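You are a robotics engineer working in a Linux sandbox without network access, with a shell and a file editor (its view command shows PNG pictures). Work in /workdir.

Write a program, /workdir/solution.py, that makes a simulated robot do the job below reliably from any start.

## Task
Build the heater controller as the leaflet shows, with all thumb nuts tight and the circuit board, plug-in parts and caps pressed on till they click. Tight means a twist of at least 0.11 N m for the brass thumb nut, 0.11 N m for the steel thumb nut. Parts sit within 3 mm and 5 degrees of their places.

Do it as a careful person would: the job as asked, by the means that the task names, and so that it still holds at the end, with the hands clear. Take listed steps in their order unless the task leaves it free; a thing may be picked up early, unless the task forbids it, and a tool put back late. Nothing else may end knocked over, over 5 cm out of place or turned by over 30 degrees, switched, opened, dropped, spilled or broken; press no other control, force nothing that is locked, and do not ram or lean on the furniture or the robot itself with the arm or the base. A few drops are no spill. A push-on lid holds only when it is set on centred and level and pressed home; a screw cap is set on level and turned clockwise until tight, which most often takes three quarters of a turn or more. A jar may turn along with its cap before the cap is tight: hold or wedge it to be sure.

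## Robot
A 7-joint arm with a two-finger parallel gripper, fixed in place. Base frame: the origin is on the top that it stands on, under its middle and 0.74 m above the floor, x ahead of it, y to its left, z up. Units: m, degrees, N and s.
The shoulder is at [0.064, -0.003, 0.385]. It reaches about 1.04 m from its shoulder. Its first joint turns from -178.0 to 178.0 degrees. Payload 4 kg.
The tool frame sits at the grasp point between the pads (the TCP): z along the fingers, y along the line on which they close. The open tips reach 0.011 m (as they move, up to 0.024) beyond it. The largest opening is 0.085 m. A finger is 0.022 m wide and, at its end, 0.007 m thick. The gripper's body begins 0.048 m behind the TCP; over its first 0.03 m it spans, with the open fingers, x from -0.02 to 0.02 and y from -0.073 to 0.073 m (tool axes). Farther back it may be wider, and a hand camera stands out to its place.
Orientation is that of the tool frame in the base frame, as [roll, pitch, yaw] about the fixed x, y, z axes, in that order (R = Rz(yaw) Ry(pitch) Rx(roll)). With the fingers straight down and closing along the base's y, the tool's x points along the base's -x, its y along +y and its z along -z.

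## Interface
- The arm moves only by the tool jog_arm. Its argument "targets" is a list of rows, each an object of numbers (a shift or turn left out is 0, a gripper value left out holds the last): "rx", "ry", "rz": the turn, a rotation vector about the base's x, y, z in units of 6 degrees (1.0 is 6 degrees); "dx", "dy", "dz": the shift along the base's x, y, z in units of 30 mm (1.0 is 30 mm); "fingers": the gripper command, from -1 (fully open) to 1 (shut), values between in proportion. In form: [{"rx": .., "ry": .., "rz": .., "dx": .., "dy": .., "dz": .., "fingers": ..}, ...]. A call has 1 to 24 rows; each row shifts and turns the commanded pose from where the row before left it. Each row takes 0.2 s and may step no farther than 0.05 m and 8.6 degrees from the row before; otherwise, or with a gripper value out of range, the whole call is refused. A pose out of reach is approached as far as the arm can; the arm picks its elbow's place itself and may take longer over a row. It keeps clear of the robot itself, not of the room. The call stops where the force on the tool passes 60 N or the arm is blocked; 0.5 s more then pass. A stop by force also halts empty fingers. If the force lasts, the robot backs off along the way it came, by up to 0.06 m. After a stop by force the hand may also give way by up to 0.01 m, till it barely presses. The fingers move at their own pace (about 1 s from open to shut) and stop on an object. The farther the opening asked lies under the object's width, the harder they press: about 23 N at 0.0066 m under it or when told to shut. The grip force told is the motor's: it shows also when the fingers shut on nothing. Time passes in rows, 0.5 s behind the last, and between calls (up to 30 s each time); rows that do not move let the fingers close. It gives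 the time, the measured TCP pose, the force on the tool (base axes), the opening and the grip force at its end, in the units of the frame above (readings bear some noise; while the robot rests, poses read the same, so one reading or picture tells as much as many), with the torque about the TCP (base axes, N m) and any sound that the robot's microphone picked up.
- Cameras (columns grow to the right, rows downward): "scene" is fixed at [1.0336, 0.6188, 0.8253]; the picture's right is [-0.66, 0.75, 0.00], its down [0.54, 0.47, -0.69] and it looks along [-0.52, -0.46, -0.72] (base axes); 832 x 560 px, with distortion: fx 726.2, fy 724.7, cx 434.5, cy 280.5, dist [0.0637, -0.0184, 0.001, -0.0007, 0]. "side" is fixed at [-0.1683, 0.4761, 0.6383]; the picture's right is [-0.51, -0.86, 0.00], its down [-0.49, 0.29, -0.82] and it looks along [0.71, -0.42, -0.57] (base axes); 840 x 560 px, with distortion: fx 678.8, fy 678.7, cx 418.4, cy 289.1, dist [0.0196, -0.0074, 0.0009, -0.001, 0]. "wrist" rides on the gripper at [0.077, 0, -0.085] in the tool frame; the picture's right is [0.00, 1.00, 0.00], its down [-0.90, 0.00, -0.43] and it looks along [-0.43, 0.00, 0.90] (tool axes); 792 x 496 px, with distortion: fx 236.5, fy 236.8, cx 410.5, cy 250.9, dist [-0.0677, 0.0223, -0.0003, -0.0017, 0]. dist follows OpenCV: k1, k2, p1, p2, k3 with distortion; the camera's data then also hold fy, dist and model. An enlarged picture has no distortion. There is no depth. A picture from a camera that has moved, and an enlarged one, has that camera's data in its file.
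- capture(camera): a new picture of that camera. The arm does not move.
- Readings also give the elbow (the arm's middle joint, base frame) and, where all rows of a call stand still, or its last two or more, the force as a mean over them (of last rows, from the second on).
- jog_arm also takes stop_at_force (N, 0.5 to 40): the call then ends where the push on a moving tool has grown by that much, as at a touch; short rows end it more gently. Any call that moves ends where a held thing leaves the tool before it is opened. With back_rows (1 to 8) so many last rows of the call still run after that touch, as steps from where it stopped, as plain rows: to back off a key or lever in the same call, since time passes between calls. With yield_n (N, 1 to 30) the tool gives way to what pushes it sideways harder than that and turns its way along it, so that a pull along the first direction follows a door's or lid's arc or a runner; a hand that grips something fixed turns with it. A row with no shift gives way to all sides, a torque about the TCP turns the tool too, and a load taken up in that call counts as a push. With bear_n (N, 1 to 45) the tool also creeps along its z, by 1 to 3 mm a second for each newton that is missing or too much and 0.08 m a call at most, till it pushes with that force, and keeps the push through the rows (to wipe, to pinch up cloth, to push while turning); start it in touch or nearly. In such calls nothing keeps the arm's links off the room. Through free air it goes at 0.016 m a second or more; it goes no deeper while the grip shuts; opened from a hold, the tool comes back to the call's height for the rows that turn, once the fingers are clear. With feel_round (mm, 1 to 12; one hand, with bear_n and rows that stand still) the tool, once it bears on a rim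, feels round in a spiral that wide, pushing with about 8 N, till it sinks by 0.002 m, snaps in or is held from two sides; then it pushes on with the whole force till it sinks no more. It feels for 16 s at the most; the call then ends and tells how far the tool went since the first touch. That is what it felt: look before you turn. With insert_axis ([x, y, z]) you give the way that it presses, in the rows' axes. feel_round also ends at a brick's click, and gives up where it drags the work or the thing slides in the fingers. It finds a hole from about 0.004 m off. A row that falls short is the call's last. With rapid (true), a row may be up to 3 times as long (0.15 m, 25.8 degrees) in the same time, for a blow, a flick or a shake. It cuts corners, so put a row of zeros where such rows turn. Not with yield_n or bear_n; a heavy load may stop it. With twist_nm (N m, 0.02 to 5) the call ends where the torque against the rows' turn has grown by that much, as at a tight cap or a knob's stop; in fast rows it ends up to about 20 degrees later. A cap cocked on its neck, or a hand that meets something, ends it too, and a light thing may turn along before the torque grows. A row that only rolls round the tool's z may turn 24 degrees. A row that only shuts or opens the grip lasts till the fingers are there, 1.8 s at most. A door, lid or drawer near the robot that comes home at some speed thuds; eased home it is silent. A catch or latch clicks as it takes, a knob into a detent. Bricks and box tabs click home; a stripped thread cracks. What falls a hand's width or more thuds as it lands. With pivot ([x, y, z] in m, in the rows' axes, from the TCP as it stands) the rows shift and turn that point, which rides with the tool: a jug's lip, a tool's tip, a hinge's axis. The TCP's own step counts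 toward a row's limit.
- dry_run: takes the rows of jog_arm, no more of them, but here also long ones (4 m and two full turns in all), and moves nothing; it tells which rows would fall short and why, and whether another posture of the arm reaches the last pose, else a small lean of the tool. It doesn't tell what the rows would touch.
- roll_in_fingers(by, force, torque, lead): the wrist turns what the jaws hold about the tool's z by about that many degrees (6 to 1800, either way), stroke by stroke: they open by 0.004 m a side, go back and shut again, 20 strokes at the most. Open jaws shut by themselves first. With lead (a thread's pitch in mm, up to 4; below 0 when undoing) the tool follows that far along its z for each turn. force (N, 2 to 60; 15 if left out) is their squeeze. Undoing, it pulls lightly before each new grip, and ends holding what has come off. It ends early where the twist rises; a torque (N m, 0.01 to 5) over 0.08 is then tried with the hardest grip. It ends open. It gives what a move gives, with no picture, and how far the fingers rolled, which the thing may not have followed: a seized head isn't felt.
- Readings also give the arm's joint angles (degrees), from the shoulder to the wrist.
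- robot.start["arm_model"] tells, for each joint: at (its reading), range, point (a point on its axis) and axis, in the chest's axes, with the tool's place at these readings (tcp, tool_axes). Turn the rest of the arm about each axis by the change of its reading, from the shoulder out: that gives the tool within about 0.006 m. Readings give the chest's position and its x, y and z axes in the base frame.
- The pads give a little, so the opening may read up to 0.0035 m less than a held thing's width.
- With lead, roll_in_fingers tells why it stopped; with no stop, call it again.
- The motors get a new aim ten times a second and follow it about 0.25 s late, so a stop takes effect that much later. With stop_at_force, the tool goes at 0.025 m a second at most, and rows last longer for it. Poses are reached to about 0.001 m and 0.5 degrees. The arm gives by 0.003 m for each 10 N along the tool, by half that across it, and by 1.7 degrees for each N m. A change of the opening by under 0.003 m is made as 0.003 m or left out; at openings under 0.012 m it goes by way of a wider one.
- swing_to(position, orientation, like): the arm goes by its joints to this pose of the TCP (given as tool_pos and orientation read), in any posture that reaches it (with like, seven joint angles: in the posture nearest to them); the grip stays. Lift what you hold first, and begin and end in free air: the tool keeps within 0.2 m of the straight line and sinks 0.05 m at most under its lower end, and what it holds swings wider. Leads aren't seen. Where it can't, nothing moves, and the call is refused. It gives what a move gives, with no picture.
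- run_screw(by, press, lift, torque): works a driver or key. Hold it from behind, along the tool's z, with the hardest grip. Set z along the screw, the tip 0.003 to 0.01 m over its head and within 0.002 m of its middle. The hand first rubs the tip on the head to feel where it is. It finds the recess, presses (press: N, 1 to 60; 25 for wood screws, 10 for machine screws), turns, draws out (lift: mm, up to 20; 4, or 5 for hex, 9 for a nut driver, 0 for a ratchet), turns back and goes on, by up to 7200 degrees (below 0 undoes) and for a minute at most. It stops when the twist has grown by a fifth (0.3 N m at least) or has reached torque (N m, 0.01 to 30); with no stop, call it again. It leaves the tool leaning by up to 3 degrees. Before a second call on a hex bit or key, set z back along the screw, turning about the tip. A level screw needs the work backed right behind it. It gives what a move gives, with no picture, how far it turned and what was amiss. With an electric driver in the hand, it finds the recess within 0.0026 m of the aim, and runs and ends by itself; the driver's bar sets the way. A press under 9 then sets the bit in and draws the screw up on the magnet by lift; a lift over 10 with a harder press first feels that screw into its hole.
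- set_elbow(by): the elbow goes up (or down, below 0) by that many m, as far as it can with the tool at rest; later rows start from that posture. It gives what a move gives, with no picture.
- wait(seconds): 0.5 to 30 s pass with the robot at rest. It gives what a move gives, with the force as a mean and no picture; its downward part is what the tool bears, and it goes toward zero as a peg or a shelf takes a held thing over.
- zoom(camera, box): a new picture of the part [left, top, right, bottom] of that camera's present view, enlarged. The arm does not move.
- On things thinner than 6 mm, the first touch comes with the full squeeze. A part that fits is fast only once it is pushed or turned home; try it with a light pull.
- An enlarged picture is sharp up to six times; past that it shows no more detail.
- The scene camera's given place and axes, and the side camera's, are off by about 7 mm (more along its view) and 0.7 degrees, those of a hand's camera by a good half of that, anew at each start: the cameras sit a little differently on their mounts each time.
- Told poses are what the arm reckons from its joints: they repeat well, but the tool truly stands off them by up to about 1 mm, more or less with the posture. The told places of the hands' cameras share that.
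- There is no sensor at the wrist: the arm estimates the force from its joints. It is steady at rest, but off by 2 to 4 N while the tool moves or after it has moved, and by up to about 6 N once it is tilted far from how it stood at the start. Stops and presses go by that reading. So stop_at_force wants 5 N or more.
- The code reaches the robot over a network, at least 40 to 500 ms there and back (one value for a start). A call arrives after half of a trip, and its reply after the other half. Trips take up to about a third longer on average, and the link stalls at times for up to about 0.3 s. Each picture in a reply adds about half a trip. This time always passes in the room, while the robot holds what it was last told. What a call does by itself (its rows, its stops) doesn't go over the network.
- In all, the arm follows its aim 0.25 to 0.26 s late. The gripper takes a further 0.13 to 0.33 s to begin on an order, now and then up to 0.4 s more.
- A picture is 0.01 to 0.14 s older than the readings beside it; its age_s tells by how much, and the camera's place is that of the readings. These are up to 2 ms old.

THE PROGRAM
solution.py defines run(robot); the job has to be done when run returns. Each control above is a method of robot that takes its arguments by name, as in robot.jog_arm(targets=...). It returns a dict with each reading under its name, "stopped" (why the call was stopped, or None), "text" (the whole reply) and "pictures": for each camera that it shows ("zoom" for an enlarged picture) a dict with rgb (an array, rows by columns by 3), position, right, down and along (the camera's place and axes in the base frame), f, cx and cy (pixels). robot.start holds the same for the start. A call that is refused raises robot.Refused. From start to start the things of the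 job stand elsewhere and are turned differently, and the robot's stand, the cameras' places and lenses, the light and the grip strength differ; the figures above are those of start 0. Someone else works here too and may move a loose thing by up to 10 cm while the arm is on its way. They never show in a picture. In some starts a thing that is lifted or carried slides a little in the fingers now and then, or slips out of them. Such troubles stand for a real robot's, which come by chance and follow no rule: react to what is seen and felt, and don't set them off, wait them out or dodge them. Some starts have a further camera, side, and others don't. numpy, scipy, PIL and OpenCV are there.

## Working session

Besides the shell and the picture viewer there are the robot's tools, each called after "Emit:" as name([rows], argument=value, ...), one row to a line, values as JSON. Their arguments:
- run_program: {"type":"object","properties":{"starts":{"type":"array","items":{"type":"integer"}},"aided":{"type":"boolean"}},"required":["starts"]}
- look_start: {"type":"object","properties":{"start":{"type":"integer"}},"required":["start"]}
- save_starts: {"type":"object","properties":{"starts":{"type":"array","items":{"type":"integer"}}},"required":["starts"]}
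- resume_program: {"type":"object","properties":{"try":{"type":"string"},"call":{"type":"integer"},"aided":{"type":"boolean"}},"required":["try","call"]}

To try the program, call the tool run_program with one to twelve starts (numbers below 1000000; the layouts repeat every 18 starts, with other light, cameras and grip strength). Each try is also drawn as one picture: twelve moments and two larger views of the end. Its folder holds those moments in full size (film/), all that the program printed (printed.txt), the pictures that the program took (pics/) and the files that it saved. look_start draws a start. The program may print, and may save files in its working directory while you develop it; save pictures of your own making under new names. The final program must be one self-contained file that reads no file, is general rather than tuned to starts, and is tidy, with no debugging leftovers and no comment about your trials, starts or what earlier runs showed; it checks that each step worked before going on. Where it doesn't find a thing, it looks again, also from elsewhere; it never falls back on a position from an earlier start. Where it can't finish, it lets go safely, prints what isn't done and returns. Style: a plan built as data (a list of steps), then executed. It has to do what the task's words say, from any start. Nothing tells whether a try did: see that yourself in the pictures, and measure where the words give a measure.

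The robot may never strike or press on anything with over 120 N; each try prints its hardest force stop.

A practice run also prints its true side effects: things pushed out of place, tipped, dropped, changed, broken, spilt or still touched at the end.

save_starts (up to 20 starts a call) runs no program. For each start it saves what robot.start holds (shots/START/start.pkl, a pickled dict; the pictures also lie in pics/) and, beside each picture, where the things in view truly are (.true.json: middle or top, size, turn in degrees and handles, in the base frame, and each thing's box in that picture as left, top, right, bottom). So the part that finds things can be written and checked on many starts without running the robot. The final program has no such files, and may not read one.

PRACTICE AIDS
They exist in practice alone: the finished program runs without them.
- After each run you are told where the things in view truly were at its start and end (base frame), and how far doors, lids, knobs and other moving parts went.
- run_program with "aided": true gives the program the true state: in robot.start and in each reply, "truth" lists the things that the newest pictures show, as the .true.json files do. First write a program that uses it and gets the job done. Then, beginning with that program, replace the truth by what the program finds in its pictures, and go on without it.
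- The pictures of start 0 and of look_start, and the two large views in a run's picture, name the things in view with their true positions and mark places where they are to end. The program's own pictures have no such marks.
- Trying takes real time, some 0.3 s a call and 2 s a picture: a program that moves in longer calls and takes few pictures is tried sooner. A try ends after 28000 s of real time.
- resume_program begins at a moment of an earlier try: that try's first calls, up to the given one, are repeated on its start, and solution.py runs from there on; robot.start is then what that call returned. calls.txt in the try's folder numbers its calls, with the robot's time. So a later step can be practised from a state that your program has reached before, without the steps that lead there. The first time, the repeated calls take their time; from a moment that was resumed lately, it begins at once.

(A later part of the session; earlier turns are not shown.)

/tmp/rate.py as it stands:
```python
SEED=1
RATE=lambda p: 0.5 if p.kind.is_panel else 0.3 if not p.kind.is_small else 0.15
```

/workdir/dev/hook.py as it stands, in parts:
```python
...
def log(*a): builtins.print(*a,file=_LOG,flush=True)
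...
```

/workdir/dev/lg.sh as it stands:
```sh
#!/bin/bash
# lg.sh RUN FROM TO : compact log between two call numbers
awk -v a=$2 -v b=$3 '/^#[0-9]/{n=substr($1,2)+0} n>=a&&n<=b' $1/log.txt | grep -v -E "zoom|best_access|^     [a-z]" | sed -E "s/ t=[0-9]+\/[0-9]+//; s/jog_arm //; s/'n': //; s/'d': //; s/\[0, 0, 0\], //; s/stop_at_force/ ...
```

Emit:
run_program(starts=[0,1,2,3,4,5,6,7,8,9])

```text
start 0: the program ran to its end; ended at 4053 s after 1650 calls; force stops 0; side effects: none; picture: runs/021_start0/film.png
truly, at the start (base frame, m): gold heat sink middle [0.882, 0.109, 0.017], turned -100.0 degrees; white relay middle [0.759, 0.179, 0.021], turned 172.0 degrees; silver socket panel middle [0.287, -0.051, 0.036], turned -180.0 degrees; black mains panel middle [0.287, -0.109, 0.036], turned -180.0 degrees; teal vent panel middle [0.307, 0.056, 0.036], turned -180.0 degrees; teal vent panel middle [0.267, 0.003, 0.036], turned -180.0 degrees; black controller lid middle [0.76, -0.045, 0.027], turned -180.0 degrees; brass thumb nut middle [0.398, -0.087, 0.017], turned -86.0 degrees; brass thumb nut middle [0.281, 0.201, 0.006], turned 33.0 degrees; green circuit board middle [0.322, 0.13, 0.024], turned -180.0 degrees; red fuse middle [0.393, -0.044, 0.018], turned -136.0 degrees; blue timer module middle [0.756, 0.107, 0.018], turned -72.0 degrees; yellow capacitor middle [0.509, 0.099, 0.018], turned -100.0 degrees; purple sensor module middle [0.394, 0.127, 0.018], turned -38.0 degrees; steel thumb nut middle [0.427, 0.17, 0.017], turned 115.0 degrees; steel thumb nut middle [0.352, 0.183, 0.017], turned 116.0 degrees
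truly, at the end (base frame, m): gold heat sink middle [0.573, -0.008, 0.025], turned -2.0 degrees; white relay middle [0.574, -0.007, 0.041], turned 178.0 degrees; silver socket panel middle [0.367, -0.023, 0.024], turned -164.0 degrees; black mains panel middle [0.522, -0.068, 0.045], turned 178.0 degrees; teal vent panel middle [0.614, -0.01, 0.043], turned -92.0 degrees; teal vent panel middle [0.434, -0.003, 0.051], turned 88.0 degrees; black controller lid middle [0.525, -0.006, 0.08], turned 178.0 degrees; brass thumb nut middle [0.573, -0.032, 0.057], turned -17.0 degrees; brass thumb nut middle [0.575, 0.016, 0.057], turned -150.0 degrees; green circuit board middle [0.493, -0.025, 0.035], turned 178.0 degrees; red fuse middle [0.524, -0.026, 0.044], turned 177.0 degrees; blue timer module middle [0.504, -0.026, 0.045], turned 178.0 degrees; yellow capacitor middle [0.483, -0.025, 0.045], turned -2.0 degrees; purple sensor module middle [0.462, -0.024, 0.046], turned -2.0 degrees; steel thumb nut middle [0.616, 0.049, 0.076], turned 51.0 degrees; steel thumb nut middle [0.434, -0.062, 0.084], turned -127.0 degrees
seated 13 troubles 55

start 1: the program ran to its end; ended at 3246 s after 1223 calls; force stops 0; side effects: none; picture: runs/021_start1/film.png
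truly, at the start (base frame, m): gold heat sink middle [0.883, 0.118, 0.017], turned 99.0 degrees; white relay middle [0.791, 0.113, 0.021], turned -40.0 degrees; silver socket panel middle [0.337, -0.101, 0.036], turned -180.0 degrees; black mains panel middle [0.337, -0.159, 0.036], turned -180.0 degrees; teal vent panel middle [0.357, 0.006, 0.036], turned -180.0 degrees; teal vent panel middle [0.317, -0.047, 0.036], turned -180.0 degrees; black controller lid middle [0.81, -0.095, 0.027], turned -180.0 degrees; brass thumb nut middle [0.333, 0.148, 0.008], turned -154.0 degrees; brass thumb nut middle [0.466, 0.08, 0.017], turned 163.0 degrees; green circuit board middle [0.372, 0.08, 0.024], turned -180.0 degrees; red fuse middle [0.691, 0.008, 0.018], turned 79.0 degrees; blue timer module middle [0.575, 0.125, 0.018], turned -16.0 degrees; yellow capacitor middle [0.732, 0.045, 0.018], turned -161.0 degrees; purple sensor module middle [0.598, 0.047, 0.018], turned 161.0 degrees; steel thumb nut middle [0.52, 0.046, 0.017], turned -178.0 degrees; steel thumb nut middle [0.265, 0.026, 0.017], turned 35.0 degrees
truly, at the end (base frame, m): gold heat sink middle [0.623, -0.059, 0.024], turned 179.0 degrees; white relay middle [0.623, -0.06, 0.04], turned 179.0 degrees; silver socket panel middle [0.573, 0.003, 0.043], turned 180.0 degrees; black mains panel middle [0.571, -0.121, 0.043], turned 180.0 degrees; teal vent panel middle [0.663, -0.06, 0.043], turned 90.0 degrees; teal vent panel middle [0.482, -0.058, 0.043], turned 90.0 degrees; black controller lid middle [0.572, -0.059, 0.076], turned 180.0 degrees; brass thumb nut middle [0.622, -0.084, 0.056], turned -26.0 degrees; brass thumb nut middle [0.622, -0.036, 0.056], turned 141.0 degrees; green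 circuit board middle [0.542, -0.079, 0.031], turned 179.0 degrees; red fuse middle [0.574, -0.079, 0.042], turned -1.0 degrees; blue timer module middle [0.553, -0.079, 0.042], turned 179.0 degrees; yellow capacitor middle [0.531, -0.079, 0.042], turned 180.0 degrees; purple sensor module middle [0.511, -0.079, 0.042], turned 179.0 degrees; steel thumb nut middle [0.662, -0.001, 0.076], turned 93.0 degrees; steel thumb nut middle [0.483, -0.118, 0.076], turned -162.0 degrees
seated 18 troubles 5

start 2: the program ran to its end; ended at 3114 s after 1216 calls; force stops 0; side effects: none; picture: runs/021_start2/film.png
truly, at the start (base frame, m): gold heat sink middle [0.861, -0.349, 0.017], turned -64.0 degrees; white relay middle [0.805, -0.244, 0.021], turned -63.0 degrees; silver socket panel middle [0.343, -0.062, 0.036], turned 135.0 degrees; black mains panel middle [0.303, -0.103, 0.036], turned 135.0 degrees; teal vent panel middle [0.433, -0.001, 0.036], turned 135.0 degrees; teal vent panel middle [0.368, -0.01, 0.036], turned 135.0 degrees; black controller lid middle [0.683, -0.392, 0.027], turned 135.0 degrees; brass thumb nut middle [0.458, 0.153, 0.017], turned 99.0 degrees; brass thumb nut middle [0.317, 0.102, 0.006], turned -173.0 degrees; green circuit board middle [0.496, 0.041, 0.024], turned 135.0 degrees; red fuse middle [0.499, -0.044, 0.018], turned -24.0 degrees; blue timer module middle [0.526, -0.023, 0.018], turned 69.0 degrees; yellow capacitor middle [0.766, -0.16, 0.018], turned 7.0 degrees; purple sensor module middle [0.641, 0.001, 0.011], turned 23.0 degrees; steel thumb nut middle [0.244, -0.11, 0.017], turned -97.0 degrees; steel thumb nut middle [0.44, 0.201, 0.008], turned 144.0 degrees
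truly, at the end (base frame, m): gold heat sink middle [0.574, -0.235, 0.024], turned -45.0 degrees; white relay middle [0.573, -0.235, 0.04], turned 135.0 degrees; silver socket panel middle [0.582, -0.155, 0.043], turned 135.0 degrees; black mains panel middle [0.495, -0.244, 0.043], turned 135.0 degrees; teal vent panel middle [0.603, -0.263, 0.043], turned -135.0 degrees; teal vent panel middle [0.475, -0.137, 0.043], turned 45.0 degrees; black controller lid middle [0.537, -0.2, 0.076], turned 135.0 degrees; brass thumb nut middle [0.591, -0.218, 0.056], turned 25.0 degrees; brass thumb nut middle [0.557, -0.252, 0.056], turned -59.0 degrees; green circuit board middle [0.503, -0.193, 0.031], turned 135.0 degrees; red fuse middle [0.525, -0.215, 0.042], turned -44.0 degrees; blue timer module middle [0.51, -0.2, 0.042], turned 135.0 degrees; yellow capacitor middle [0.495, -0.186, 0.042], turned 136.0 degrees; purple sensor module middle [0.48, -0.171, 0.042], turned -45.0 degrees; steel thumb nut middle [0.433, -0.179, 0.076], turned -160.0 degrees; steel thumb nut middle [0.643, -0.221, 0.076], turned 51.0 degrees
seated 18 troubles 5

start 3: the program ran to its end; ended at 4769 s after 2148 calls; force stops 7, the hardest at 72 N; side effects: none; picture: runs/021_start3/film.png
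truly, at the start (base frame, m): gold heat sink middle [0.865, 0.164, 0.017], turned 61.0 degrees; white relay middle [0.767, 0.177, 0.021], turned -86.0 degrees; silver socket panel middle [0.287, -0.001, 0.036], turned -180.0 degrees; black mains panel middle [0.287, -0.059, 0.036], turned -180.0 degrees; teal vent panel middle [0.307, 0.106, 0.036], turned -180.0 degrees; teal vent panel middle [0.267, 0.053, 0.036], turned -180.0 degrees; black controller lid middle [0.76, 0.005, 0.027], turned -180.0 degrees; brass thumb nut middle [0.4, 0.124, 0.017], turned 37.0 degrees; brass thumb nut middle [0.256, 0.199, 0.017], turned -22.0 degrees; green circuit board middle [0.322, 0.18, 0.024], turned -180.0 degrees; red fuse middle [0.716, 0.231, 0.018], turned 35.0 degrees; blue timer module middle [0.761, 0.234, 0.018], turned 68.0 degrees; yellow capacitor middle [0.202, 0.256, 0.009], turned 113.0 degrees; purple sensor module middle [0.418, 0.254, 0.009], turned 102.0 degrees; steel thumb nut middle [0.264, -0.129, 0.017], turned 123.0 degrees; steel thumb nut middle [0.305, 0.253, 0.008], turned 176.0 degrees
truly, at the end (base frame, m): gold heat sink middle [0.573, 0.04, 0.024], turned -180.0 degrees; white relay middle [0.573, 0.04, 0.04], turned 0.0 degrees; silver socket panel middle [0.393, 0.017, 0.035], turned -179.0 degrees; black mains panel middle [0.523, -0.023, 0.043], turned -180.0 degrees; teal vent panel middle [0.612, 0.039, 0.043], turned 90.0 degrees; teal vent panel middle [0.17, 0.116, 0.013], turned -163.0 degrees; black controller lid middle [0.522, 0.039, 0.076], turned -180.0 degrees; brass thumb nut middle [0.572, 0.015, 0.056], turned 81.0 degrees; brass thumb nut middle [0.572, 0.063, 0.056], turned 85.0 degrees; green circuit board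 middle [0.492, 0.019, 0.031], turned -180.0 degrees; red fuse middle [0.524, 0.019, 0.042], turned 180.0 degrees; blue timer module middle [0.503, 0.019, 0.042], turned 0.0 degrees; yellow capacitor middle [0.482, 0.019, 0.042], turned 1.0 degrees; purple sensor module middle [0.461, 0.019, 0.042], turned -6.0 degrees; steel thumb nut middle [0.264, -0.129, 0.017], turned 123.0 degrees; steel thumb nut middle [0.433, -0.02, 0.076], turned -145.0 degrees
seated 14 troubles 42

start 4: the program ran to its end; ended at 3537 s after 1295 calls; force stops 0; side effects: none; picture: runs/021_start4/film.png
truly, at the start (base frame, m): gold heat sink middle [0.848, 0.161, 0.017], turned -13.0 degrees; white relay middle [0.747, 0.165, 0.021], turned -180.0 degrees; silver socket panel middle [0.287, -0.001, 0.036], turned -180.0 degrees; black mains panel middle [0.287, -0.059, 0.036], turned -180.0 degrees; teal vent panel middle [0.307, 0.106, 0.036], turned -180.0 degrees; teal vent panel middle [0.267, 0.053, 0.036], turned -180.0 degrees; black controller lid middle [0.76, 0.005, 0.027], turned -180.0 degrees; brass thumb nut middle [0.145, 0.203, 0.008], turned 97.0 degrees; brass thumb nut middle [0.503, 0.257, 0.008], turned -176.0 degrees; green circuit board middle [0.322, 0.18, 0.024], turned -180.0 degrees; red fuse middle [0.592, 0.151, 0.018], turned 174.0 degrees; blue timer module middle [0.703, 0.142, 0.018], turned 8.0 degrees; yellow capacitor middle [0.719, 0.229, 0.018], turned -25.0 degrees; purple sensor module middle [0.451, 0.177, 0.018], turned -75.0 degrees; steel thumb nut middle [0.511, 0.135, 0.017], turned 137.0 degrees; steel thumb nut middle [0.397, 0.042, 0.017], turned 60.0 degrees
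truly, at the end (base frame, m): gold heat sink middle [0.573, 0.04, 0.024], turned -180.0 degrees; white relay middle [0.573, 0.04, 0.04], turned -180.0 degrees; silver socket panel middle [0.523, 0.103, 0.043], turned -180.0 degrees; black mains panel middle [0.523, -0.022, 0.043], turned 180.0 degrees; teal vent panel middle [0.433, 0.04, 0.043], turned -90.0 degrees; teal vent panel middle [0.613, 0.04, 0.043], turned 90.0 degrees; black controller lid middle [0.523, 0.039, 0.076], turned -180.0 degrees; brass thumb nut middle [0.573, 0.016, 0.056], turned -89.0 degrees; brass thumb nut middle [0.573, 0.064, 0.056], turned -46.0 degrees; green circuit board middle [0.493, 0.02, 0.031], turned -180.0 degrees; red fuse middle [0.524, 0.02, 0.042], turned -1.0 degrees; blue timer module middle [0.503, 0.02, 0.042], turned 180.0 degrees; yellow capacitor middle [0.482, 0.02, 0.042], turned -180.0 degrees; purple sensor module middle [0.461, 0.02, 0.042], turned 0.0 degrees; steel thumb nut middle [0.612, 0.099, 0.076], turned -103.0 degrees; steel thumb nut middle [0.434, -0.019, 0.076], turned -25.0 degrees
seated 18 troubles 5

start 5: the program ran to its end; ended at 3964 s after 1320 calls; force stops 0; side effects: none; picture: runs/021_start5/film.png
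truly, at the start (base frame, m): gold heat sink middle [0.864, 0.225, 0.017], turned -81.0 degrees; white relay middle [0.715, 0.224, 0.021], turned -86.0 degrees; silver socket panel middle [0.287, 0.099, 0.036], turned -180.0 degrees; black mains panel middle [0.287, 0.041, 0.036], turned -180.0 degrees; teal vent panel middle [0.307, 0.206, 0.036], turned -180.0 degrees; teal vent panel middle [0.267, 0.153, 0.036], turned -180.0 degrees; black controller lid middle [0.76, 0.105, 0.027], turned -180.0 degrees; brass thumb nut middle [0.175, 0.115, 0.017], turned 116.0 degrees; brass thumb nut middle [0.234, 0.239, 0.017], turned 138.0 degrees; green circuit board middle [0.322, 0.28, 0.024], turned -180.0 degrees; red fuse middle [0.814, 0.276, 0.018], turned 88.0 degrees; blue timer module middle [0.476, 0.306, 0.018], turned -154.0 degrees; yellow capacitor middle [0.259, 0.177, 0.018], turned -18.0 degrees; purple sensor module middle [0.351, 0.138, 0.018], turned 2.0 degrees; steel thumb nut middle [0.525, 0.326, 0.017], turned -116.0 degrees; steel thumb nut middle [0.404, 0.109, 0.017], turned 88.0 degrees
truly, at the end (base frame, m): gold heat sink middle [0.573, 0.14, 0.024], turned 0.0 degrees; white relay middle [0.573, 0.141, 0.04], turned 0.0 degrees; silver socket panel middle [0.522, 0.203, 0.043], turned -180.0 degrees; black mains panel middle [0.522, 0.078, 0.043], turned -180.0 degrees; teal vent panel middle [0.613, 0.14, 0.043], turned 90.0 degrees; teal vent panel middle [0.432, 0.14, 0.043], turned -90.0 degrees; black controller lid middle [0.523, 0.141, 0.076], turned 180.0 degrees; brass thumb nut middle [0.573, 0.116, 0.056], turned -173.0 degrees; brass thumb nut middle [0.572, 0.164, 0.056], turned 179.0 degrees; green circuit board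 middle [0.493, 0.12, 0.031], turned -180.0 degrees; red fuse middle [0.524, 0.12, 0.042], turned 0.0 degrees; blue timer module middle [0.503, 0.12, 0.042], turned 0.0 degrees; yellow capacitor middle [0.482, 0.12, 0.042], turned 180.0 degrees; purple sensor module middle [0.461, 0.12, 0.042], turned 0.0 degrees; steel thumb nut middle [0.611, 0.199, 0.076], turned -88.0 degrees; steel thumb nut middle [0.434, 0.081, 0.076], turned -32.0 degrees
seated 18 troubles 6

start 6: the program ran to its end; ended at 3058 s after 1193 calls; force stops 0; side effects: none; picture: runs/021_start6/film.png
truly, at the start (base frame, m): gold heat sink middle [0.86, -0.367, 0.017], turned 72.0 degrees; white relay middle [0.819, -0.239, 0.021], turned 111.0 degrees; silver socket panel middle [0.343, -0.062, 0.036], turned 135.0 degrees; black mains panel middle [0.303, -0.103, 0.036], turned 135.0 degrees; teal vent panel middle [0.433, -0.001, 0.036], turned 135.0 degrees; teal vent panel middle [0.368, -0.01, 0.036], turned 135.0 degrees; black controller lid middle [0.683, -0.392, 0.027], turned 135.0 degrees; brass thumb nut middle [0.462, 0.132, 0.017], turned 41.0 degrees; brass thumb nut middle [0.288, 0.069, 0.008], turned -133.0 degrees; green circuit board middle [0.496, 0.041, 0.024], turned 135.0 degrees; red fuse middle [0.726, -0.294, 0.018], turned -23.0 degrees; blue timer module middle [0.597, -0.097, 0.018], turned -144.0 degrees; yellow capacitor middle [0.697, -0.236, 0.018], turned -169.0 degrees; purple sensor module middle [0.771, -0.337, 0.018], turned -171.0 degrees; steel thumb nut middle [0.622, -0.131, 0.017], turned 113.0 degrees; steel thumb nut middle [0.425, -0.066, 0.017], turned 175.0 degrees
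truly, at the end (base frame, m): gold heat sink middle [0.584, -0.239, 0.024], turned 138.0 degrees; white relay middle [0.584, -0.238, 0.04], turned -42.0 degrees; silver socket panel middle [0.588, -0.158, 0.043], turned 138.0 degrees; black mains panel middle [0.505, -0.252, 0.043], turned 138.0 degrees; teal vent panel middle [0.613, -0.266, 0.043], turned -132.0 degrees; teal vent panel middle [0.479, -0.145, 0.043], turned 48.0 degrees; black controller lid middle [0.546, -0.206, 0.076], turned 138.0 degrees; brass thumb nut middle [0.599, -0.221, 0.056], turned -157.0 degrees; brass thumb nut middle [0.567, -0.257, 0.056], turned 104.0 degrees; green circuit board middle [0.51, -0.2, 0.031], turned 138.0 degrees; red fuse middle [0.534, -0.221, 0.042], turned -42.0 degrees; blue timer module middle [0.518, -0.207, 0.042], turned 138.0 degrees; yellow capacitor middle [0.502, -0.193, 0.042], turned 138.0 degrees; purple sensor module middle [0.487, -0.179, 0.042], turned -42.0 degrees; steel thumb nut middle [0.652, -0.221, 0.076], turned 22.0 degrees; steel thumb nut middle [0.44, -0.19, 0.076], turned 132.0 degrees
seated 18 troubles 4

start 7: the program ran to its end; ended at 5251 s after 2527 calls; force stops 0; side effects: none; picture: runs/021_start7/film.png
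truly, at the start (base frame, m): gold heat sink middle [0.861, 0.235, 0.017], turned -125.0 degrees; white relay middle [0.747, 0.215, 0.021], turned -180.0 degrees; silver socket panel middle [0.287, 0.049, 0.036], turned -180.0 degrees; black mains panel middle [0.287, -0.009, 0.036], turned -180.0 degrees; teal vent panel middle [0.307, 0.156, 0.036], turned -180.0 degrees; teal vent panel middle [0.267, 0.103, 0.036], turned -180.0 degrees; black controller lid middle [0.76, 0.055, 0.027], turned -180.0 degrees; brass thumb nut middle [0.196, 0.299, 0.006], turned 68.0 degrees; brass thumb nut middle [0.445, 0.213, 0.017], turned 158.0 degrees; green circuit board middle [0.322, 0.23, 0.024], turned -180.0 degrees; red fuse middle [0.676, 0.157, 0.018], turned -123.0 degrees; blue timer module middle [0.627, 0.285, 0.018], turned 103.0 degrees; yellow capacitor middle [0.494, 0.182, 0.018], turned -8.0 degrees; purple sensor module middle [0.892, 0.155, 0.01], turned 0.0 degrees; steel thumb nut middle [0.5, 0.281, 0.017], turned -179.0 degrees; steel thumb nut middle [0.197, 0.16, 0.017], turned 126.0 degrees
truly, at the end (base frame, m): gold heat sink middle [0.598, 0.092, 0.024], turned 179.0 degrees; white relay middle [0.598, 0.092, 0.04], turned 179.0 degrees; silver socket panel middle [0.413, 0.1, 0.034], turned -177.0 degrees; black mains panel middle [0.548, 0.03, 0.043], turned 179.0 degrees; teal vent panel middle [0.639, 0.09, 0.043], turned -91.0 degrees; teal vent panel middle [0.236, 0.052, 0.079], turned 179.0 degrees; black controller lid middle [0.549, 0.092, 0.076], turned 179.0 degrees; brass thumb nut middle [0.599, 0.115, 0.056], turned -24.0 degrees; brass thumb nut middle [0.598, 0.067, 0.056], turned -3.0 degrees; green circuit board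 middle [0.518, 0.072, 0.031], turned 179.0 degrees; red fuse middle [0.55, 0.072, 0.042], turned 180.0 degrees; blue timer module middle [0.529, 0.072, 0.042], turned 179.0 degrees; yellow capacitor middle [0.508, 0.072, 0.042], turned 180.0 degrees; purple sensor module middle [0.487, 0.073, 0.042], turned 179.0 degrees; steel thumb nut middle [0.459, 0.034, 0.076], turned -84.0 degrees; steel thumb nut middle [0.639, 0.15, 0.076], turned 107.0 degrees
seated 16 troubles 24

start 8: the program ran to its end; ended at 5044 s after 2205 calls; force stops 0; side effects: none; picture: runs/021_start8/film.png
truly, at the start (base frame, m): gold heat sink middle [0.872, 0.214, 0.017], turned 171.0 degrees; white relay middle [0.716, 0.129, 0.021], turned 52.0 degrees; silver socket panel middle [0.287, -0.001, 0.036], turned 180.0 degrees; black mains panel middle [0.287, -0.059, 0.036], turned 180.0 degrees; teal vent panel middle [0.307, 0.106, 0.036], turned 180.0 degrees; teal vent panel middle [0.267, 0.053, 0.036], turned 180.0 degrees; black controller lid middle [0.76, 0.005, 0.027], turned 180.0 degrees; brass thumb nut middle [0.399, 0.231, 0.017], turned 142.0 degrees; brass thumb nut middle [0.184, 0.233, 0.017], turned -32.0 degrees; green circuit board middle [0.322, 0.18, 0.024], turned 180.0 degrees; red fuse middle [0.536, 0.231, 0.018], turned 0.0 degrees; blue timer module middle [0.693, 0.218, 0.018], turned 151.0 degrees; yellow capacitor middle [0.61, 0.127, 0.018], turned -177.0 degrees; purple sensor module middle [0.55, 0.194, 0.018], turned -77.0 degrees; steel thumb nut middle [0.153, 0.19, 0.008], turned -81.0 degrees; steel thumb nut middle [0.247, 0.253, 0.008], turned 175.0 degrees
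truly, at the end (base frame, m): gold heat sink middle [0.573, 0.041, 0.024], turned 179.0 degrees; white relay middle [0.573, 0.042, 0.04], turned 179.0 degrees; silver socket panel middle [0.443, 0.055, 0.039], turned 179.0 degrees; black mains panel middle [0.521, -0.02, 0.043], turned 179.0 degrees; teal vent panel middle [0.612, 0.041, 0.043], turned 89.0 degrees; teal vent panel middle [0.27, 0.051, 0.036], turned 180.0 degrees; black controller lid middle [0.523, 0.043, 0.076], turned 179.0 degrees; brass thumb nut middle [0.572, 0.017, 0.056], turned 51.0 degrees; brass thumb nut middle [0.573, 0.065, 0.056], turned 31.0 degrees; green circuit board middle [0.492, 0.023, 0.031], turned 179.0 degrees; red fuse middle [0.524, 0.022, 0.042], turned -1.0 degrees; blue timer module middle [0.503, 0.023, 0.042], turned -2.0 degrees; yellow capacitor middle [0.482, 0.023, 0.042], turned 179.0 degrees; purple sensor module middle [0.461, 0.024, 0.042], turned -2.0 degrees; steel thumb nut middle [0.432, -0.015, 0.076], turned -130.0 degrees; steel thumb nut middle [0.613, 0.099, 0.076], turned -60.0 degrees
seated 16 troubles 24

start 9: the program ran to its end; ended at 3515 s after 1362 calls; force stops 0; side effects: none; picture: runs/021_start9/film.png
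truly, at the start (base frame, m): gold heat sink middle [0.658, -0.633, 0.017], turned -180.0 degrees; white relay middle [0.599, -0.515, 0.021], turned -32.0 degrees; silver socket panel middle [0.131, -0.345, 0.036], turned 135.0 degrees; black mains panel middle [0.091, -0.386, 0.036], turned 135.0 degrees; teal vent panel middle [0.221, -0.284, 0.036], turned 135.0 degrees; teal vent panel middle [0.156, -0.293, 0.036], turned 135.0 degrees; black controller lid middle [0.47, -0.675, 0.027], turned 135.0 degrees; brass thumb nut middle [0.014, -0.306, 0.017], turned 117.0 degrees; brass thumb nut middle [0.036, -0.246, 0.008], turned 44.0 degrees; green circuit board middle [0.284, -0.242, 0.024], turned 135.0 degrees; red fuse middle [0.526, -0.534, 0.018], turned -144.0 degrees; blue timer module middle [0.379, -0.339, 0.018], turned -75.0 degrees; yellow capacitor middle [0.466, -0.466, 0.018], turned -16.0 degrees; purple sensor module middle [0.572, -0.427, 0.007], turned 85.0 degrees; steel thumb nut middle [0.348, -0.376, 0.017], turned -164.0 degrees; steel thumb nut middle [0.273, -0.124, 0.008], turned 130.0 degrees
truly, at the end (base frame, m): gold heat sink middle [0.362, -0.518, 0.024], turned -45.0 degrees; white relay middle [0.362, -0.517, 0.04], turned -45.0 degrees; silver socket panel middle [0.079, -0.291, 0.095], turned 45.0 degrees; black mains panel middle [0.283, -0.527, 0.043], turned 135.0 degrees; teal vent panel middle [0.39, -0.546, 0.043], turned 45.0 degrees; teal vent panel middle [0.263, -0.418, 0.043], turned 45.0 degrees; black controller lid middle [0.327, -0.483, 0.076], turned 135.0 degrees; brass thumb nut middle [0.379, -0.501, 0.056], turned 93.0 degrees; brass thumb nut middle [0.345, -0.535, 0.056], turned 157.0 degrees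; green circuit board middle [0.291, -0.475, 0.031], turned 135.0 degrees; red fuse middle [0.314, -0.498, 0.042], turned -45.0 degrees; blue timer module middle [0.299, -0.483, 0.042], turned -45.0 degrees; yellow capacitor middle [0.284, -0.468, 0.042], turned 135.0 degrees; purple sensor module middle [0.269, -0.453, 0.042], turned 135.0 degrees; steel thumb nut middle [0.431, -0.504, 0.076], turned 62.0 degrees; steel thumb nut middle [0.222, -0.461, 0.076], turned -39.0 degrees
seated 17 troubles 13
```

```bash
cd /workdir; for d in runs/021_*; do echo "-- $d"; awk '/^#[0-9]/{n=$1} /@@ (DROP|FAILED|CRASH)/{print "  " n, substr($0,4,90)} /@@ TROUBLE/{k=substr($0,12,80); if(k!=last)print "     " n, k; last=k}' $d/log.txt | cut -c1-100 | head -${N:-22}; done
```

```text
-- runs/021_start0
  #266 DROP circuit board [-199.53 140.31 35.86 | -0.02 0.14 -0.15]
     #269 circuit board the circuit board has slipped out
     #422 blue plug the blue plug has slipped out
     #477 yellow plug the yellow plug has slipped out
     #646 silver panel the silver panel has slipped out
  #662 DROP silver panel [-92.16 -17.16 125.45 | -3.20 -6.76 -0.31]
     #715 silver panel the silver panel was not gripped
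     #794 silver panel there is no clear way for the arm
  #902 FAILED silver panel [-161.87 11.81 -1.31 | 75.65 -2.42 13.45] 2084s
  #995 DROP vent panel [-214.36 65.52 27.43 | 0.18 0.04 -0.20]
     #998 vent panel the vent panel has slipped out
     #1084 vent panel the vent panel does not sit right
  #1184 FAILED vent panel [-88.62 6.70 3.44 | 0.31 -0.79 -91.87] 123s
     #1224 lid the lid does not sit right
     #1322 steel nut the steel nut does not sit right
     #1337 steel nut the steel nut is stuck
  #1458 FAILED steel nut [-88.63 -52.57 60.66 | -1.32 3.09 -2.30] 275s
  #1472 DROP green cap [157.30 188.86 67.91 | -0.15 -0.25 14.75]
     #1475 green cap the green cap has slipped out
     #1508 green cap the green cap does not sit right
  #1557 FAILED green cap [-8.84 37.79 57.88 | -0.70 1.47 -32.21] 102s
     #1593 orange cap the orange cap does not sit right
-- runs/021_start1
  #238 DROP circuit board [-200.20 139.33 36.27 | -0.21 -0.16 -0.03]
     #241 circuit board the circuit board has slipped out
  #627 DROP silver panel [-79.53 0.04 85.81 | -2.81 -0.06 -1.04]
     #634 silver panel the silver panel has slipped out
     #716 silver panel the silver panel was not gripped
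  #850 DROP vent panel [-215.96 64.30 26.79 | -0.51 0.24 0.04]
     #853 vent panel the vent panel has slipped out
  #1127 DROP green cap [-189.87 -72.72 67.64 | -0.03 0.03 -26.35]
     #1130 green cap the green cap has slipped out
-- runs/021_start2
  #258 DROP circuit board [-199.84 139.69 35.35 | -0.10 0.05 -0.07]
     #261 circuit board the circuit board has slipped out
     #314 red plug the red plug is no longer where it was
  #618 DROP silver panel [-135.41 9.26 130.91 | 0.24 -5.86 -0.17]
     #627 silver panel the silver panel has slipped out
  #845 DROP vent panel [-214.83 65.17 26.78 | -0.10 -0.05 -0.07]
     #848 vent panel the vent panel has slipped out
  #1135 DROP green cap [-69.63 141.80 68.95 | -0.05 -0.15 60.63]
     #1138 green cap the green cap has slipped out
-- runs/021_start3
  #224 DROP circuit board [-199.43 140.93 35.27 | -0.06 -0.10 0.05]
     #227 circuit board the circuit board has slipped out
  #619 DROP silver panel [-91.43 -5.83 125.55 | -2.91 -6.73 -0.53]
     #627 silver panel the silver panel has slipped out
     #700 silver panel there is no clear way for the arm
  #873 FAILED silver panel [-111.42 -13.17 26.56 | 102.22 16.54 171.97] 1996s
  #936 DROP vent panel [-214.27 64.74 26.94 | -0.54 0.30 0.29]
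     #939 vent panel the vent panel has slipped out
     #1074 vent panel the vent panel does not go in
     #1173 vent panel the arm can't reach its goal
  #1338 FAILED vent panel [-2.13 -0.01 57.47 | -179.85 -1.51 -0.10] 1008s
     #1398 steel nut the arm was stopped on its way (the force on the tool passed its limit
     #1404 steel nut the arm was stopped on its way (the arm was blocked (hand on something
     #1420 steel nut the arm was stopped on its way (the force on the tool passed its limit
     #1438 steel nut there is no clear way for the arm
     #1457 steel nut the arm was stopped on its way (the force on the tool passed its limit
     #1466 steel nut the arm was stopped on its way (the arm was blocked (hand on something
     #1481 steel nut the arm was stopped on its way (the force on the tool passed its limit
  #1482 FAILED steel nut [-258.21 -167.85 -6.48 | 2.28 -2.23 3.36] 82s
     #1654 orange cap the orange cap was not found
  #2146 FAILED orange cap None 351s
-- runs/021_start4
  #290 DROP circuit board [-200.88 139.04 34.84 | -0.08 0.06 -0.11]
     #293 circuit board the circuit board has slipped out
     #340 red plug the red plug is no longer where it was
  #699 DROP silver panel [-91.75 -5.91 125.09 | -2.89 -6.77 -0.62]
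     #707 silver panel the silver panel has slipped out
  #930 DROP vent panel [-255.86 10.87 26.29 | -2.30 -0.03 -0.10]
     #933 vent panel the vent panel has slipped out
  #1214 DROP green cap [-34.48 146.55 67.80 | -0.29 0.40 -9.52]
     #1217 green cap the green cap has slipped out
-- runs/021_start5
     #195 brass nut the brass nut has slipped out
  #271 DROP circuit board [-200.45 139.75 35.24 | -0.02 -0.16 0.02]
     #274 circuit board the circuit board has slipped out
     #540 yellow plug the yellow plug has slipped out
  #685 DROP silver panel [-132.22 1.17 123.41 | -1.37 -5.86 -0.22]
     #694 silver panel the silver panel has slipped out
  #954 DROP vent panel [-214.63 64.35 26.63 | 0.08 0.04 -0.19]
     #957 vent panel the vent panel has slipped out
  #1229 DROP green cap [-324.91 39.12 67.39 | -0.14 0.11 -3.79]
     #1232 green cap the green cap has slipped out
-- runs/021_start6
  #243 DROP circuit board [-199.97 139.88 35.96 | -0.00 -0.07 0.09]
     #246 circuit board the circuit board has slipped out
  #623 DROP silver panel [-104.07 26.06 134.08 | 0.85 -3.81 -0.23]
     #631 silver panel the silver panel has slipped out
  #853 DROP vent panel [-214.91 64.92 26.51 | -0.20 0.33 -0.10]
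     #856 vent panel the vent panel has slipped out
  #1122 DROP green cap [-328.33 60.43 68.21 | 1.34 0.37 23.79]
     #1125 green cap the green cap has slipped out
-- runs/021_start7
  #254 DROP circuit board [-200.81 138.30 35.91 | -0.13 0.11 -0.08]
     #257 circuit board the circuit board has slipped out
  #613 DROP silver panel [-130.21 -9.11 124.10 | -1.75 -6.15 -0.47]
     #622 silver panel the silver panel has slipped out
     #698 silver panel the silver panel was not gripped
     #741 silver panel the silver panel is no longer where it was
     #772 silver panel the silver panel was not gripped
     #895 silver panel the silver panel is no longer where it was
     #923 silver panel the silver panel was not gripped
  #924 FAILED silver panel [-121.90 -124.91 -7.13 | -11.64 -0.52 0.09] 1786s
  #981 DROP vent panel [-215.91 63.99 27.34 | -0.42 0.11 0.28]
     #984 vent panel the vent panel has slipped out
     #1128 vent panel the vent panel does not go in
  #2232 FAILED vent panel [-337.76 -40.83 81.32 | 81.87 -89.69 99.11] 1431s
     #2258 lid the chassis has been moved
  #2444 DROP green cap [57.96 166.52 68.26 | 0.17 0.46 -21.49]
     #2447 green cap the green cap has slipped out
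-- runs/021_start8
     #175 brass nut the arm was stopped on its way (the held thing left the tool; the comm
  #228 DROP circuit board [-200.15 139.67 35.34 | -0.01 0.22 -0.13]
     #231 circuit board the circuit board has slipped out
  #626 DROP silver panel [-92.44 -5.80 125.16 | -2.78 -6.79 -0.51]
     #634 silver panel the silver panel has slipped out
     #703 silver panel there is no clear way for the arm
  #869 FAILED silver panel [-76.22 29.53 38.60 | 124.57 -7.72 0.12] 1959s
  #928 DROP vent panel [-215.06 64.45 26.66 | -0.11 0.12 0.09]
     #931 vent panel the vent panel has slipped out
     #1045 vent panel the vent panel does not go in
  #1908 FAILED vent panel [-252.98 12.14 -6.73 | 3.84 0.50 0.24] 1121s
  #2114 DROP green cap [91.39 132.45 67.54 | 0.13 0.27 -29.53]
     #2117 green cap the green cap has slipped out
-- runs/021_start9
  #301 DROP circuit board [-199.55 140.09 35.25 | -0.01 0.31 -0.01]
     #304 circuit board the circuit board has slipped out
  #689 DROP silver panel [-79.99 -1.76 86.65 | -2.82 -0.15 -0.78]
     #696 silver panel the silver panel has slipped out
     #776 silver panel the silver panel was not gripped
     #794 silver panel the silver panel is no longer where it was
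     #817 silver panel the silver panel was not gripped
  #950 FAILED silver panel [-285.94 -37.47 76.73 | 88.27 85.91 -91.88] 1458s
  #1004 DROP vent panel [-215.85 64.89 26.48 | 0.09 -0.29 -0.22]
     #1007 vent panel the vent panel has slipped out
  #1277 DROP green cap [24.69 109.32 68.02 | 0.22 0.09 77.99]
     #1280 green cap the green cap has slipped out
```

```bash
cd /workdir && cat > dev/ev.sh <<'E'
#!/bin/bash
# ev.sh RUN FROM TO : events only
awk -v a=$2 -v b=$3 '/^#[0-9]/{n=substr($1,2)+0} n>=a&&n<=b&&/^(==|@@)/&&!/PRINT/{k=$0; if(k!=last) print n, $0; last=k}' runs/$1/log.txt | grep -v -E "best_grasp.*cost inf" | sed -E 's/([0-9]\.[0-9])[0-9]+([] ])/\1\2/g; s/ (silver|black|vent) panel//; s/== //' | cut -c1-${4:-150}
E
chmod +x dev/ev.sh; dev/ev.sh 021_start9 689 950; echo; dev/ev.sh 021_start0 662 902
```

```text
689 @@ DROP [-79.9 -1.7 86.6 | -2.8 -0.1 -0.7]
696 see_held RAISED Trouble the silver panel has slipped out
696 align RAISED Trouble the silver panel has slipped out
696 @@ TROUBLE the silver panel has slipped out
702 inspect 15s False 0.2 [-4.7 62.5 -13.3 | 12.8 6.9 -1.3] lean 15 or True
711 sifted  0s 
711 sifted  1s [-87.9 -9.6 7.3 | 53.6 9.4 178.8] [-9.9 -62.7 3.1 | 93.2 -1.5 179.1] [-87.4 -12.0 -3.9 | 68.6 2.1 179.7]
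719 inspect 17s True 0.8 [-87.6 -9.9 8.1 | 53.8 9.8 179.0] lean 54 or False
724 on_end 79s 131 131 131 131 200 200 200 200
724 best_grasp 148s cost 252.4 tilt 90 w 49.5 open 61.5 gcost 1.4 [25.8 18.7 24.7 | 90.0 0.0 0.0]
731 take 11s 
733 see_held 3s 0.8 [-26.4 -24.8 18.1 | -90.0 -0.3 0.1]
740 see_held 3s 0.8 [-26.7 -24.8 18.4 | -89.6 -0.4 0.2]
744 set_down 14s [-286.0 -43.3 77.2 | -48.4 -89.9 48.3]
760 inspect 16s True 0.7 [-285.6 -45.5 76.7 | -86.0 88.6 93.7] lean 90 or True
766 on_end 67s 60 64 200 200 200 200 200 200
766 best_grasp 84s cost 66.7 tilt 90 w 2.9 open 14.8 gcost 0.0 [-82.7 -0.0 24.7 | -0.0 90.0 0.0]
776 take RAISED Trouble the silver panel was not gripped
776 @@ TROUBLE the silver panel was not gripped
782 inspect 8s True 0.7 [-286.2 -48.8 76.6 | -88.4 85.9 91.2] lean 90 or True
789 on_end 66s 60 64 200 200 200 200 200 200
789 best_grasp 81s cost 68.7 tilt 90 w 2.9 open 14.8 gcost 0.0 [-82.7 0.0 24.7 | 180.0 -90.0 0.0]
794 take RAISED Trouble the silver panel is no longer where it was
794 @@ TROUBLE the silver panel is no longer where it was
800 inspect 13s True 0.7 [-286.5 -37.9 76.7 | 88.7 85.7 -91.5] lean 90 or True
807 on_end 67s 60 64 200 200 200 200 200 200
807 best_grasp 84s cost 72.2 tilt 90 w 2.9 open 14.8 gcost 0.0 [-82.7 -0.0 24.7 | -0.0 90.0 0.0]
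817 take RAISED Trouble the silver panel was not gripped
817 @@ TROUBLE the silver panel was not gripped
823 inspect 9s True 0.7 [-286.3 -37.8 76.6 | 89.1 85.7 -90.9] lean 90 or True
829 on_end 71s 60 64 200 200 200 200 200 200
829 best_grasp 87s cost 72.3 tilt 90 w 2.9 open 14.8 gcost 0.0 [-82.7 -0.0 24.7 | -0.0 90.0 0.0]
839 take RAISED Trouble the silver panel was not gripped
839 @@ TROUBLE the silver panel was not gripped
845 inspect 9s True 0.7 [-286.4 -37.9 76.6 | 89.1 85.7 -90.9] lean 90 or True
851 on_end 72s 60 64 200 200 200 200 200 200
851 best_grasp 85s cost 72.2 tilt 90 w 2.9 open 14.8 gcost 0.0 [-82.7 -0.0 24.7 | -0.0 90.0 0.0]
861 take RAISED Trouble the silver panel was not gripped
861 @@ TROUBLE the silver panel was not gripped
867 inspect 8s True 0.7 [-286.2 -37.6 76.7 | 89.3 85.8 -90.8] lean 90 or True
873 on_end 57s 60 64 200 200 200 200 200 200
873 best_grasp 70s cost 72.2 tilt 90 w 2.9 open 14.8 gcost 0.0 [-82.7 -0.0 24.7 | -0.0 90.0 0.0]
883 take RAISED Trouble the silver panel was not gripped
883 @@ TROUBLE the silver panel was not gripped
889 inspect 8s True 0.7 [-286.4 -37.5 76.6 | 89.1 85.9 -90.9] lean 90 or True
895 on_end 59s 60 64 200 200 200 200 200 200
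895 best_grasp 73s cost 72.1 tilt 90 w 2.9 open 14.8 gcost 0.0 [-82.7 -0.0 24.7 | -0.0 90.0 0.0]
905 take RAISED Trouble the silver panel was not gripped
905 @@ TROUBLE the silver panel was not gripped
911 inspect 7s True 0.8 [-286.1 -37.8 76.8 | 88.8 85.7 -91.2] lean 90 or True
917 on_end 38s 60 64 200 200 200 200 200 200
917 best_grasp 44s cost 72.2 tilt 90 w 2.9 open 14.8 gcost 0.0 [-82.7 -0.0 24.7 | -0.0 90.0 0.0]
927 take RAISED Trouble the silver panel was not gripped
927 @@ TROUBLE the silver panel was not gripped
933 inspect 6s True 0.7 [-286.3 -37.7 76.6 | 89.3 85.8 -90.7] lean 90 or True
939 on_end 34s 60 64 200 200 200 200 200 200
939 best_grasp 42s cost 72.1 tilt 90 w 2.9 open 14.8 gcost 0.0 [-82.7 -0.0 24.7 | -0.0 90.0 0.0]
949 take RAISED Trouble the silver panel was not gripped
949 @@ TROUBLE the silver panel was not gripped
950 @@ FAILED [-285.9 -37.4 76.7 | 88.2 85.9 -91.8] 1458s

662 @@ DROP [-92.1 -17.1 125.4 | -3.2 -6.7 -0.3]
670 see_held RAISED Trouble the silver panel has slipped out
670 align RAISED Trouble the silver panel has slipped out
670 @@ TROUBLE the silver panel has slipped out
676 inspect 12s False 0.4 [-7.5 64.5 -3.4 | -1.0 -2.8 1.1] lean 3 or True
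685 sifted  0s 
685 sifted  0s [10.5 63.1 29.8 | 149.8 -0.3 0.0] [-10.4 -17.3 21.0 | 113.7 -6.1 2.7]
690 inspect 18s False 0.2 [8.6 64.7 29.9 | 145.8 -0.0 -0.2] lean 146 or False
698 inspect 21s True 0.6 [-9.8 -18.0 8.8 | 103.4 0.0 0.0] lean 103 or False
703 on_end 115s 130 130 130 130 132 132 132 132
703 best_grasp 138s cost 227.6 tilt 90 w 49.5 open 61.5 gcost 1.4 [-73.4 18.7 24.7 | 90.0 0.0 0.0]
715 take RAISED Trouble the silver panel was not gripped
715 @@ TROUBLE the silver panel was not gripped
724 inspect 20s False 0.6 [-10.0 -10.8 -0.9 | 88.7 0.3 -1.6] lean 89 or False
733 sifted  0s 
733 sifted  0s [-3.5 -58.0 18.2 | 14.6 -20.2 177.2] [1.6 -42.6 83.8 | 162.7 -11.1 -1.1] [16.9 -9.9 30.7 | 83.3 20.5 -3.0]
738 inspect 16s False 0.2 [-3.9 -62.7 11.9 | 14.9 -21.1 178.6] lean 26 or False
743 inspect 11s False 0.2 [2.6 -50.2 73.4 | 169.3 -9.0 -2.0] lean 166 or False
748 inspect 13s False 0.3 [14.3 -9.5 25.0 | 82.4 12.2 -2.4] lean 83 or False
765 sifted  0s 
765 sifted  0s [344.3 122.3 36.5 | 77.6 -0.2 90.1]
771 inspect 13s False 0.1 [353.5 123.8 49.0 | 89.7 11.1 89.9] lean 90 or False
771 sifted  0s 
771 sifted  0s [-163.2 11.6 -1.1 | 76.4 -2.3 12.9] [-163.5 12.8 4.0 | 82.7 -2.8 13.1]
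780 inspect 13s True 0.6 [-163.3 11.3 -1.1 | 75.3 -2.6 13.0] lean 75 or False
785 on_end 17s 130 130 130 130 132 132 132 132
785 best_grasp 20s cost 227.3 tilt 90 w 49.5 open 61.5 gcost 1.0 [49.4 14.1 24.7 | 90.0 0.0 -5.0]
792 take 7s 
794 see_held 1s 0.7 [-49.5 -24.4 19.4 | -90.1 4.5 -0.4]
794 set_down RAISED NoWay there is no clear way for the arm
794 @@ TROUBLE there is no clear way for the arm
798 see_held 1s 0.8 [-49.8 -24.3 19.6 | -89.6 4.4 -0.4]
802 set_down 6s [-163.2 11.4 -1.2 | 75.5 -2.3 13.0]
812 inspect 9s True 0.6 [-162.5 12.1 -0.9 | 75.3 -2.6 13.1] lean 75 or False
817 on_end 18s 130 130 130 130 132 132 132 132
817 best_grasp 20s cost 226.7 tilt 90 w 49.5 open 61.5 gcost 1.6 [25.6 15.6 24.7 | 90.0 0.0 -5.0]
824 take 7s 
826 see_held 2s 0.7 [-24.7 -24.6 18.4 | -89.7 4.7 -0.6]
826 set_down RAISED NoWay there is no clear way for the arm
826 @@ TROUBLE there is no clear way for the arm
827 on_end 19s 130 130 130 130 132 132 132 132
827 set_down RAISED NoWay there is no clear way for the arm
827 @@ TROUBLE there is no clear way for the arm
831 see_held 1s 0.8 [-24.8 -24.6 18.6 | -89.5 4.7 -0.5]
835 set_down 6s [-162.8 11.9 -1.0 | 75.6 -2.5 13.4]
845 inspect 8s True 0.7 [-162.8 12.1 -1.1 | 75.3 -2.7 13.5] lean 75 or False
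850 on_end 16s 130 130 130 130 132 132 132 132
850 best_grasp 18s cost 227.3 tilt 90 w 49.5 open 61.5 gcost 1.6 [25.6 15.6 24.7 | 90.0 0.0 -5.0]
858 take 8s 
860 see_held 1s 0.8 [-25.0 -24.5 18.4 | -89.9 4.6 -0.6]
860 set_down RAISED NoWay there is no clear way for the arm
860 @@ TROUBLE there is no clear way for the arm
861 on_end 25s 130 130 130 130 132 132 132 132
861 set_down RAISED NoWay there is no clear way for the arm
861 @@ TROUBLE there is no clear way for the arm
865 see_held 1s 0.7 [-25.9 -24.6 19.1 | -90.1 4.5 -0.6]
869 set_down 5s [-163.1 11.8 -1.3 | 75.7 -2.5 13.7]
879 inspect 8s True 0.6 [-162.2 12.3 -1.0 | 75.4 -2.7 13.3] lean 76 or False
884 on_end 18s 130 130 130 130 132 132 132 132
884 best_grasp 20s cost 226.7 tilt 90 w 49.5 open 61.5 gcost 1.6 [25.6 15.6 24.7 | 90.0 0.0 -5.0]
891 take 6s 
893 see_held 1s 0.7 [-25.1 -24.5 18.5 | -89.9 4.6 -0.6]
893 set_down RAISED NoWay there is no clear way for the arm
893 @@ TROUBLE there is no clear way for the arm
894 on_end 20s 130 130 130 130 132 132 132 132
894 set_down RAISED NoWay there is no clear way for the arm
894 @@ TROUBLE there is no clear way for the arm
898 see_held 1s 0.8 [-25.6 -24.6 18.5 | -89.9 4.8 -0.6]
902 set_down 5s [-162.4 12.3 -1.1 | 75.8 -2.6 13.3]
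902 @@ FAILED [-161.8 11.8 -1.3 | 75.6 -2.4 13.4] 2084s
```

```bash
cd /workdir && dev/lg.sh runs/021_start9 766 777 200 | grep -v best_grasp; dev/lg.sh runs/021_start9 829 839 200 | grep -v best_grasp;  python3 dev/ov.py 021_start9 4 0.5 747 750 755 759 771 782 820 834
```

```text
   fit[measure_feet] body 0.86 moved [0.00 0.03 -0.07 | -0.01 -0.01 -0.08] at [-235.13 -43.38 -6.22 | -0.01 -0.01 -0.13]
== on_end silver panel 67s 60 64 200 200 200 200 200 200
#767 {1, w: 14.8} -> [-230.4 -40.6 119.7] F=[-0.6, -1.3, -0.8] w=15.2
#768 swing_to {err: 2.8} -> [-240.2 -73.2 273.3] F=[1.2, -1.0, -1.2] w=15.2
#769 swing_to {err: 1.7} -> [-310.0 -48.6 224.4] F=[0.9, 0.4, 0.1] w=15.2
#770 {2, [0.0, 0.0, -20.0]} -> [-310.5 -48.2 204.1] F=[1.0, -1.7, -0.1] w=15.2
   fit[take] body 0.88 moved [0.02 -0.00 0.06 | 0.24 0.23 0.27] at [-285.65 -45.53 76.81 | -72.54 88.57 107.43]
#772 {3, [0.74, -0.12, -22.79]} -> [-310.0 -47.7 181.1] F=[0.0, -0.9, 0.4] w=15.2
#773 {saf: 12, 5, [0.26, 0.49, -21.99]} -> [-309.7 -47.4 159.0] F=[-0.8, -1.3, -0.9] w=15.2
#774 {1, w: 0.0} -> [-309.7 -47.7 159.1] F=[-1.1, -2.0, -0.9] w=8.0
#775 {1, w: 14.8} -> [-309.7 -47.7 159.0] F=[0.2, -0.7, -0.5] w=14.9
#776 {4, [-0.53, -1.0, 44.99]} -> [-309.2 -48.2 204.5] F=[-0.1, -1.4, -0.5] w=14.9
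== take silver panel RAISED Trouble the silver panel was not gripped
@@ PRINT Trouble: the silver panel was not gripped.
@@ TROUBLE silver panel the silver panel was not gripped
#777 {2, [0.0, 0.0, 30.0]} -> [-309.7 -47.9 234.3] F=[0.4, -1.0, -0.5] w=14.9
   fit[measure_feet] body 0.85 moved [0.03 0.39 -0.25 | 0.04 0.05 0.14] at [-235.07 -43.33 -6.66 | -0.03 0.09 -0.09]
== on_end silver panel 71s 60 64 200 200 200 200 200 200
#830 {1, w: 14.8} -> [-257.0 -93.2 105.6] F=[2.2, -0.5, 0.3] w=14.9
#831 swing_to {err: 1.3} -> [-261.8 -69.2 218.6] F=[0.3, -1.2, -0.8] w=14.9
#832 swing_to {err: 0.7} -> [-310.9 -28.1 223.4] F=[1.3, -0.3, 0.4] w=14.9
#833 {2, [0.0, 0.0, -20.0]} -> [-310.7 -28.6 203.8] F=[1.0, -1.3, -1.3] w=14.9
   fit[take] body 0.90 moved [0.14 0.17 0.06 | 0.35 0.14 -0.02] at [-286.38 -37.67 76.71 | 84.30 85.85 -95.86]
#835 {3, [-0.81, -1.65, -22.71]} -> [-310.5 -30.5 180.8] F=[0.6, -0.7, -0.5] w=14.9
#836 {saf: 12, 5, [-1.23, -1.0, -21.94]} -> [-310.5 -31.5 159.1] F=[2.3, -1.0, -1.0] w=14.9
#837 {1, w: 0.0} -> [-310.5 -32.2 159.1] F=[0.0, -2.6, -0.9] w=7.6
#838 {1, w: 14.8} -> [-310.3 -31.3 159.0] F=[0.9, -1.2, -0.6] w=14.9
#839 {4, [2.51, 2.05, 44.88]} -> [-310.0 -27.9 203.8] F=[1.1, -1.8, -1.5] w=14.9
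== take silver panel RAISED Trouble the silver panel was not gripped
@@ PRINT Trouble: the silver panel was not gripped.
@@ TROUBLE silver panel the silver panel was not gripped
```

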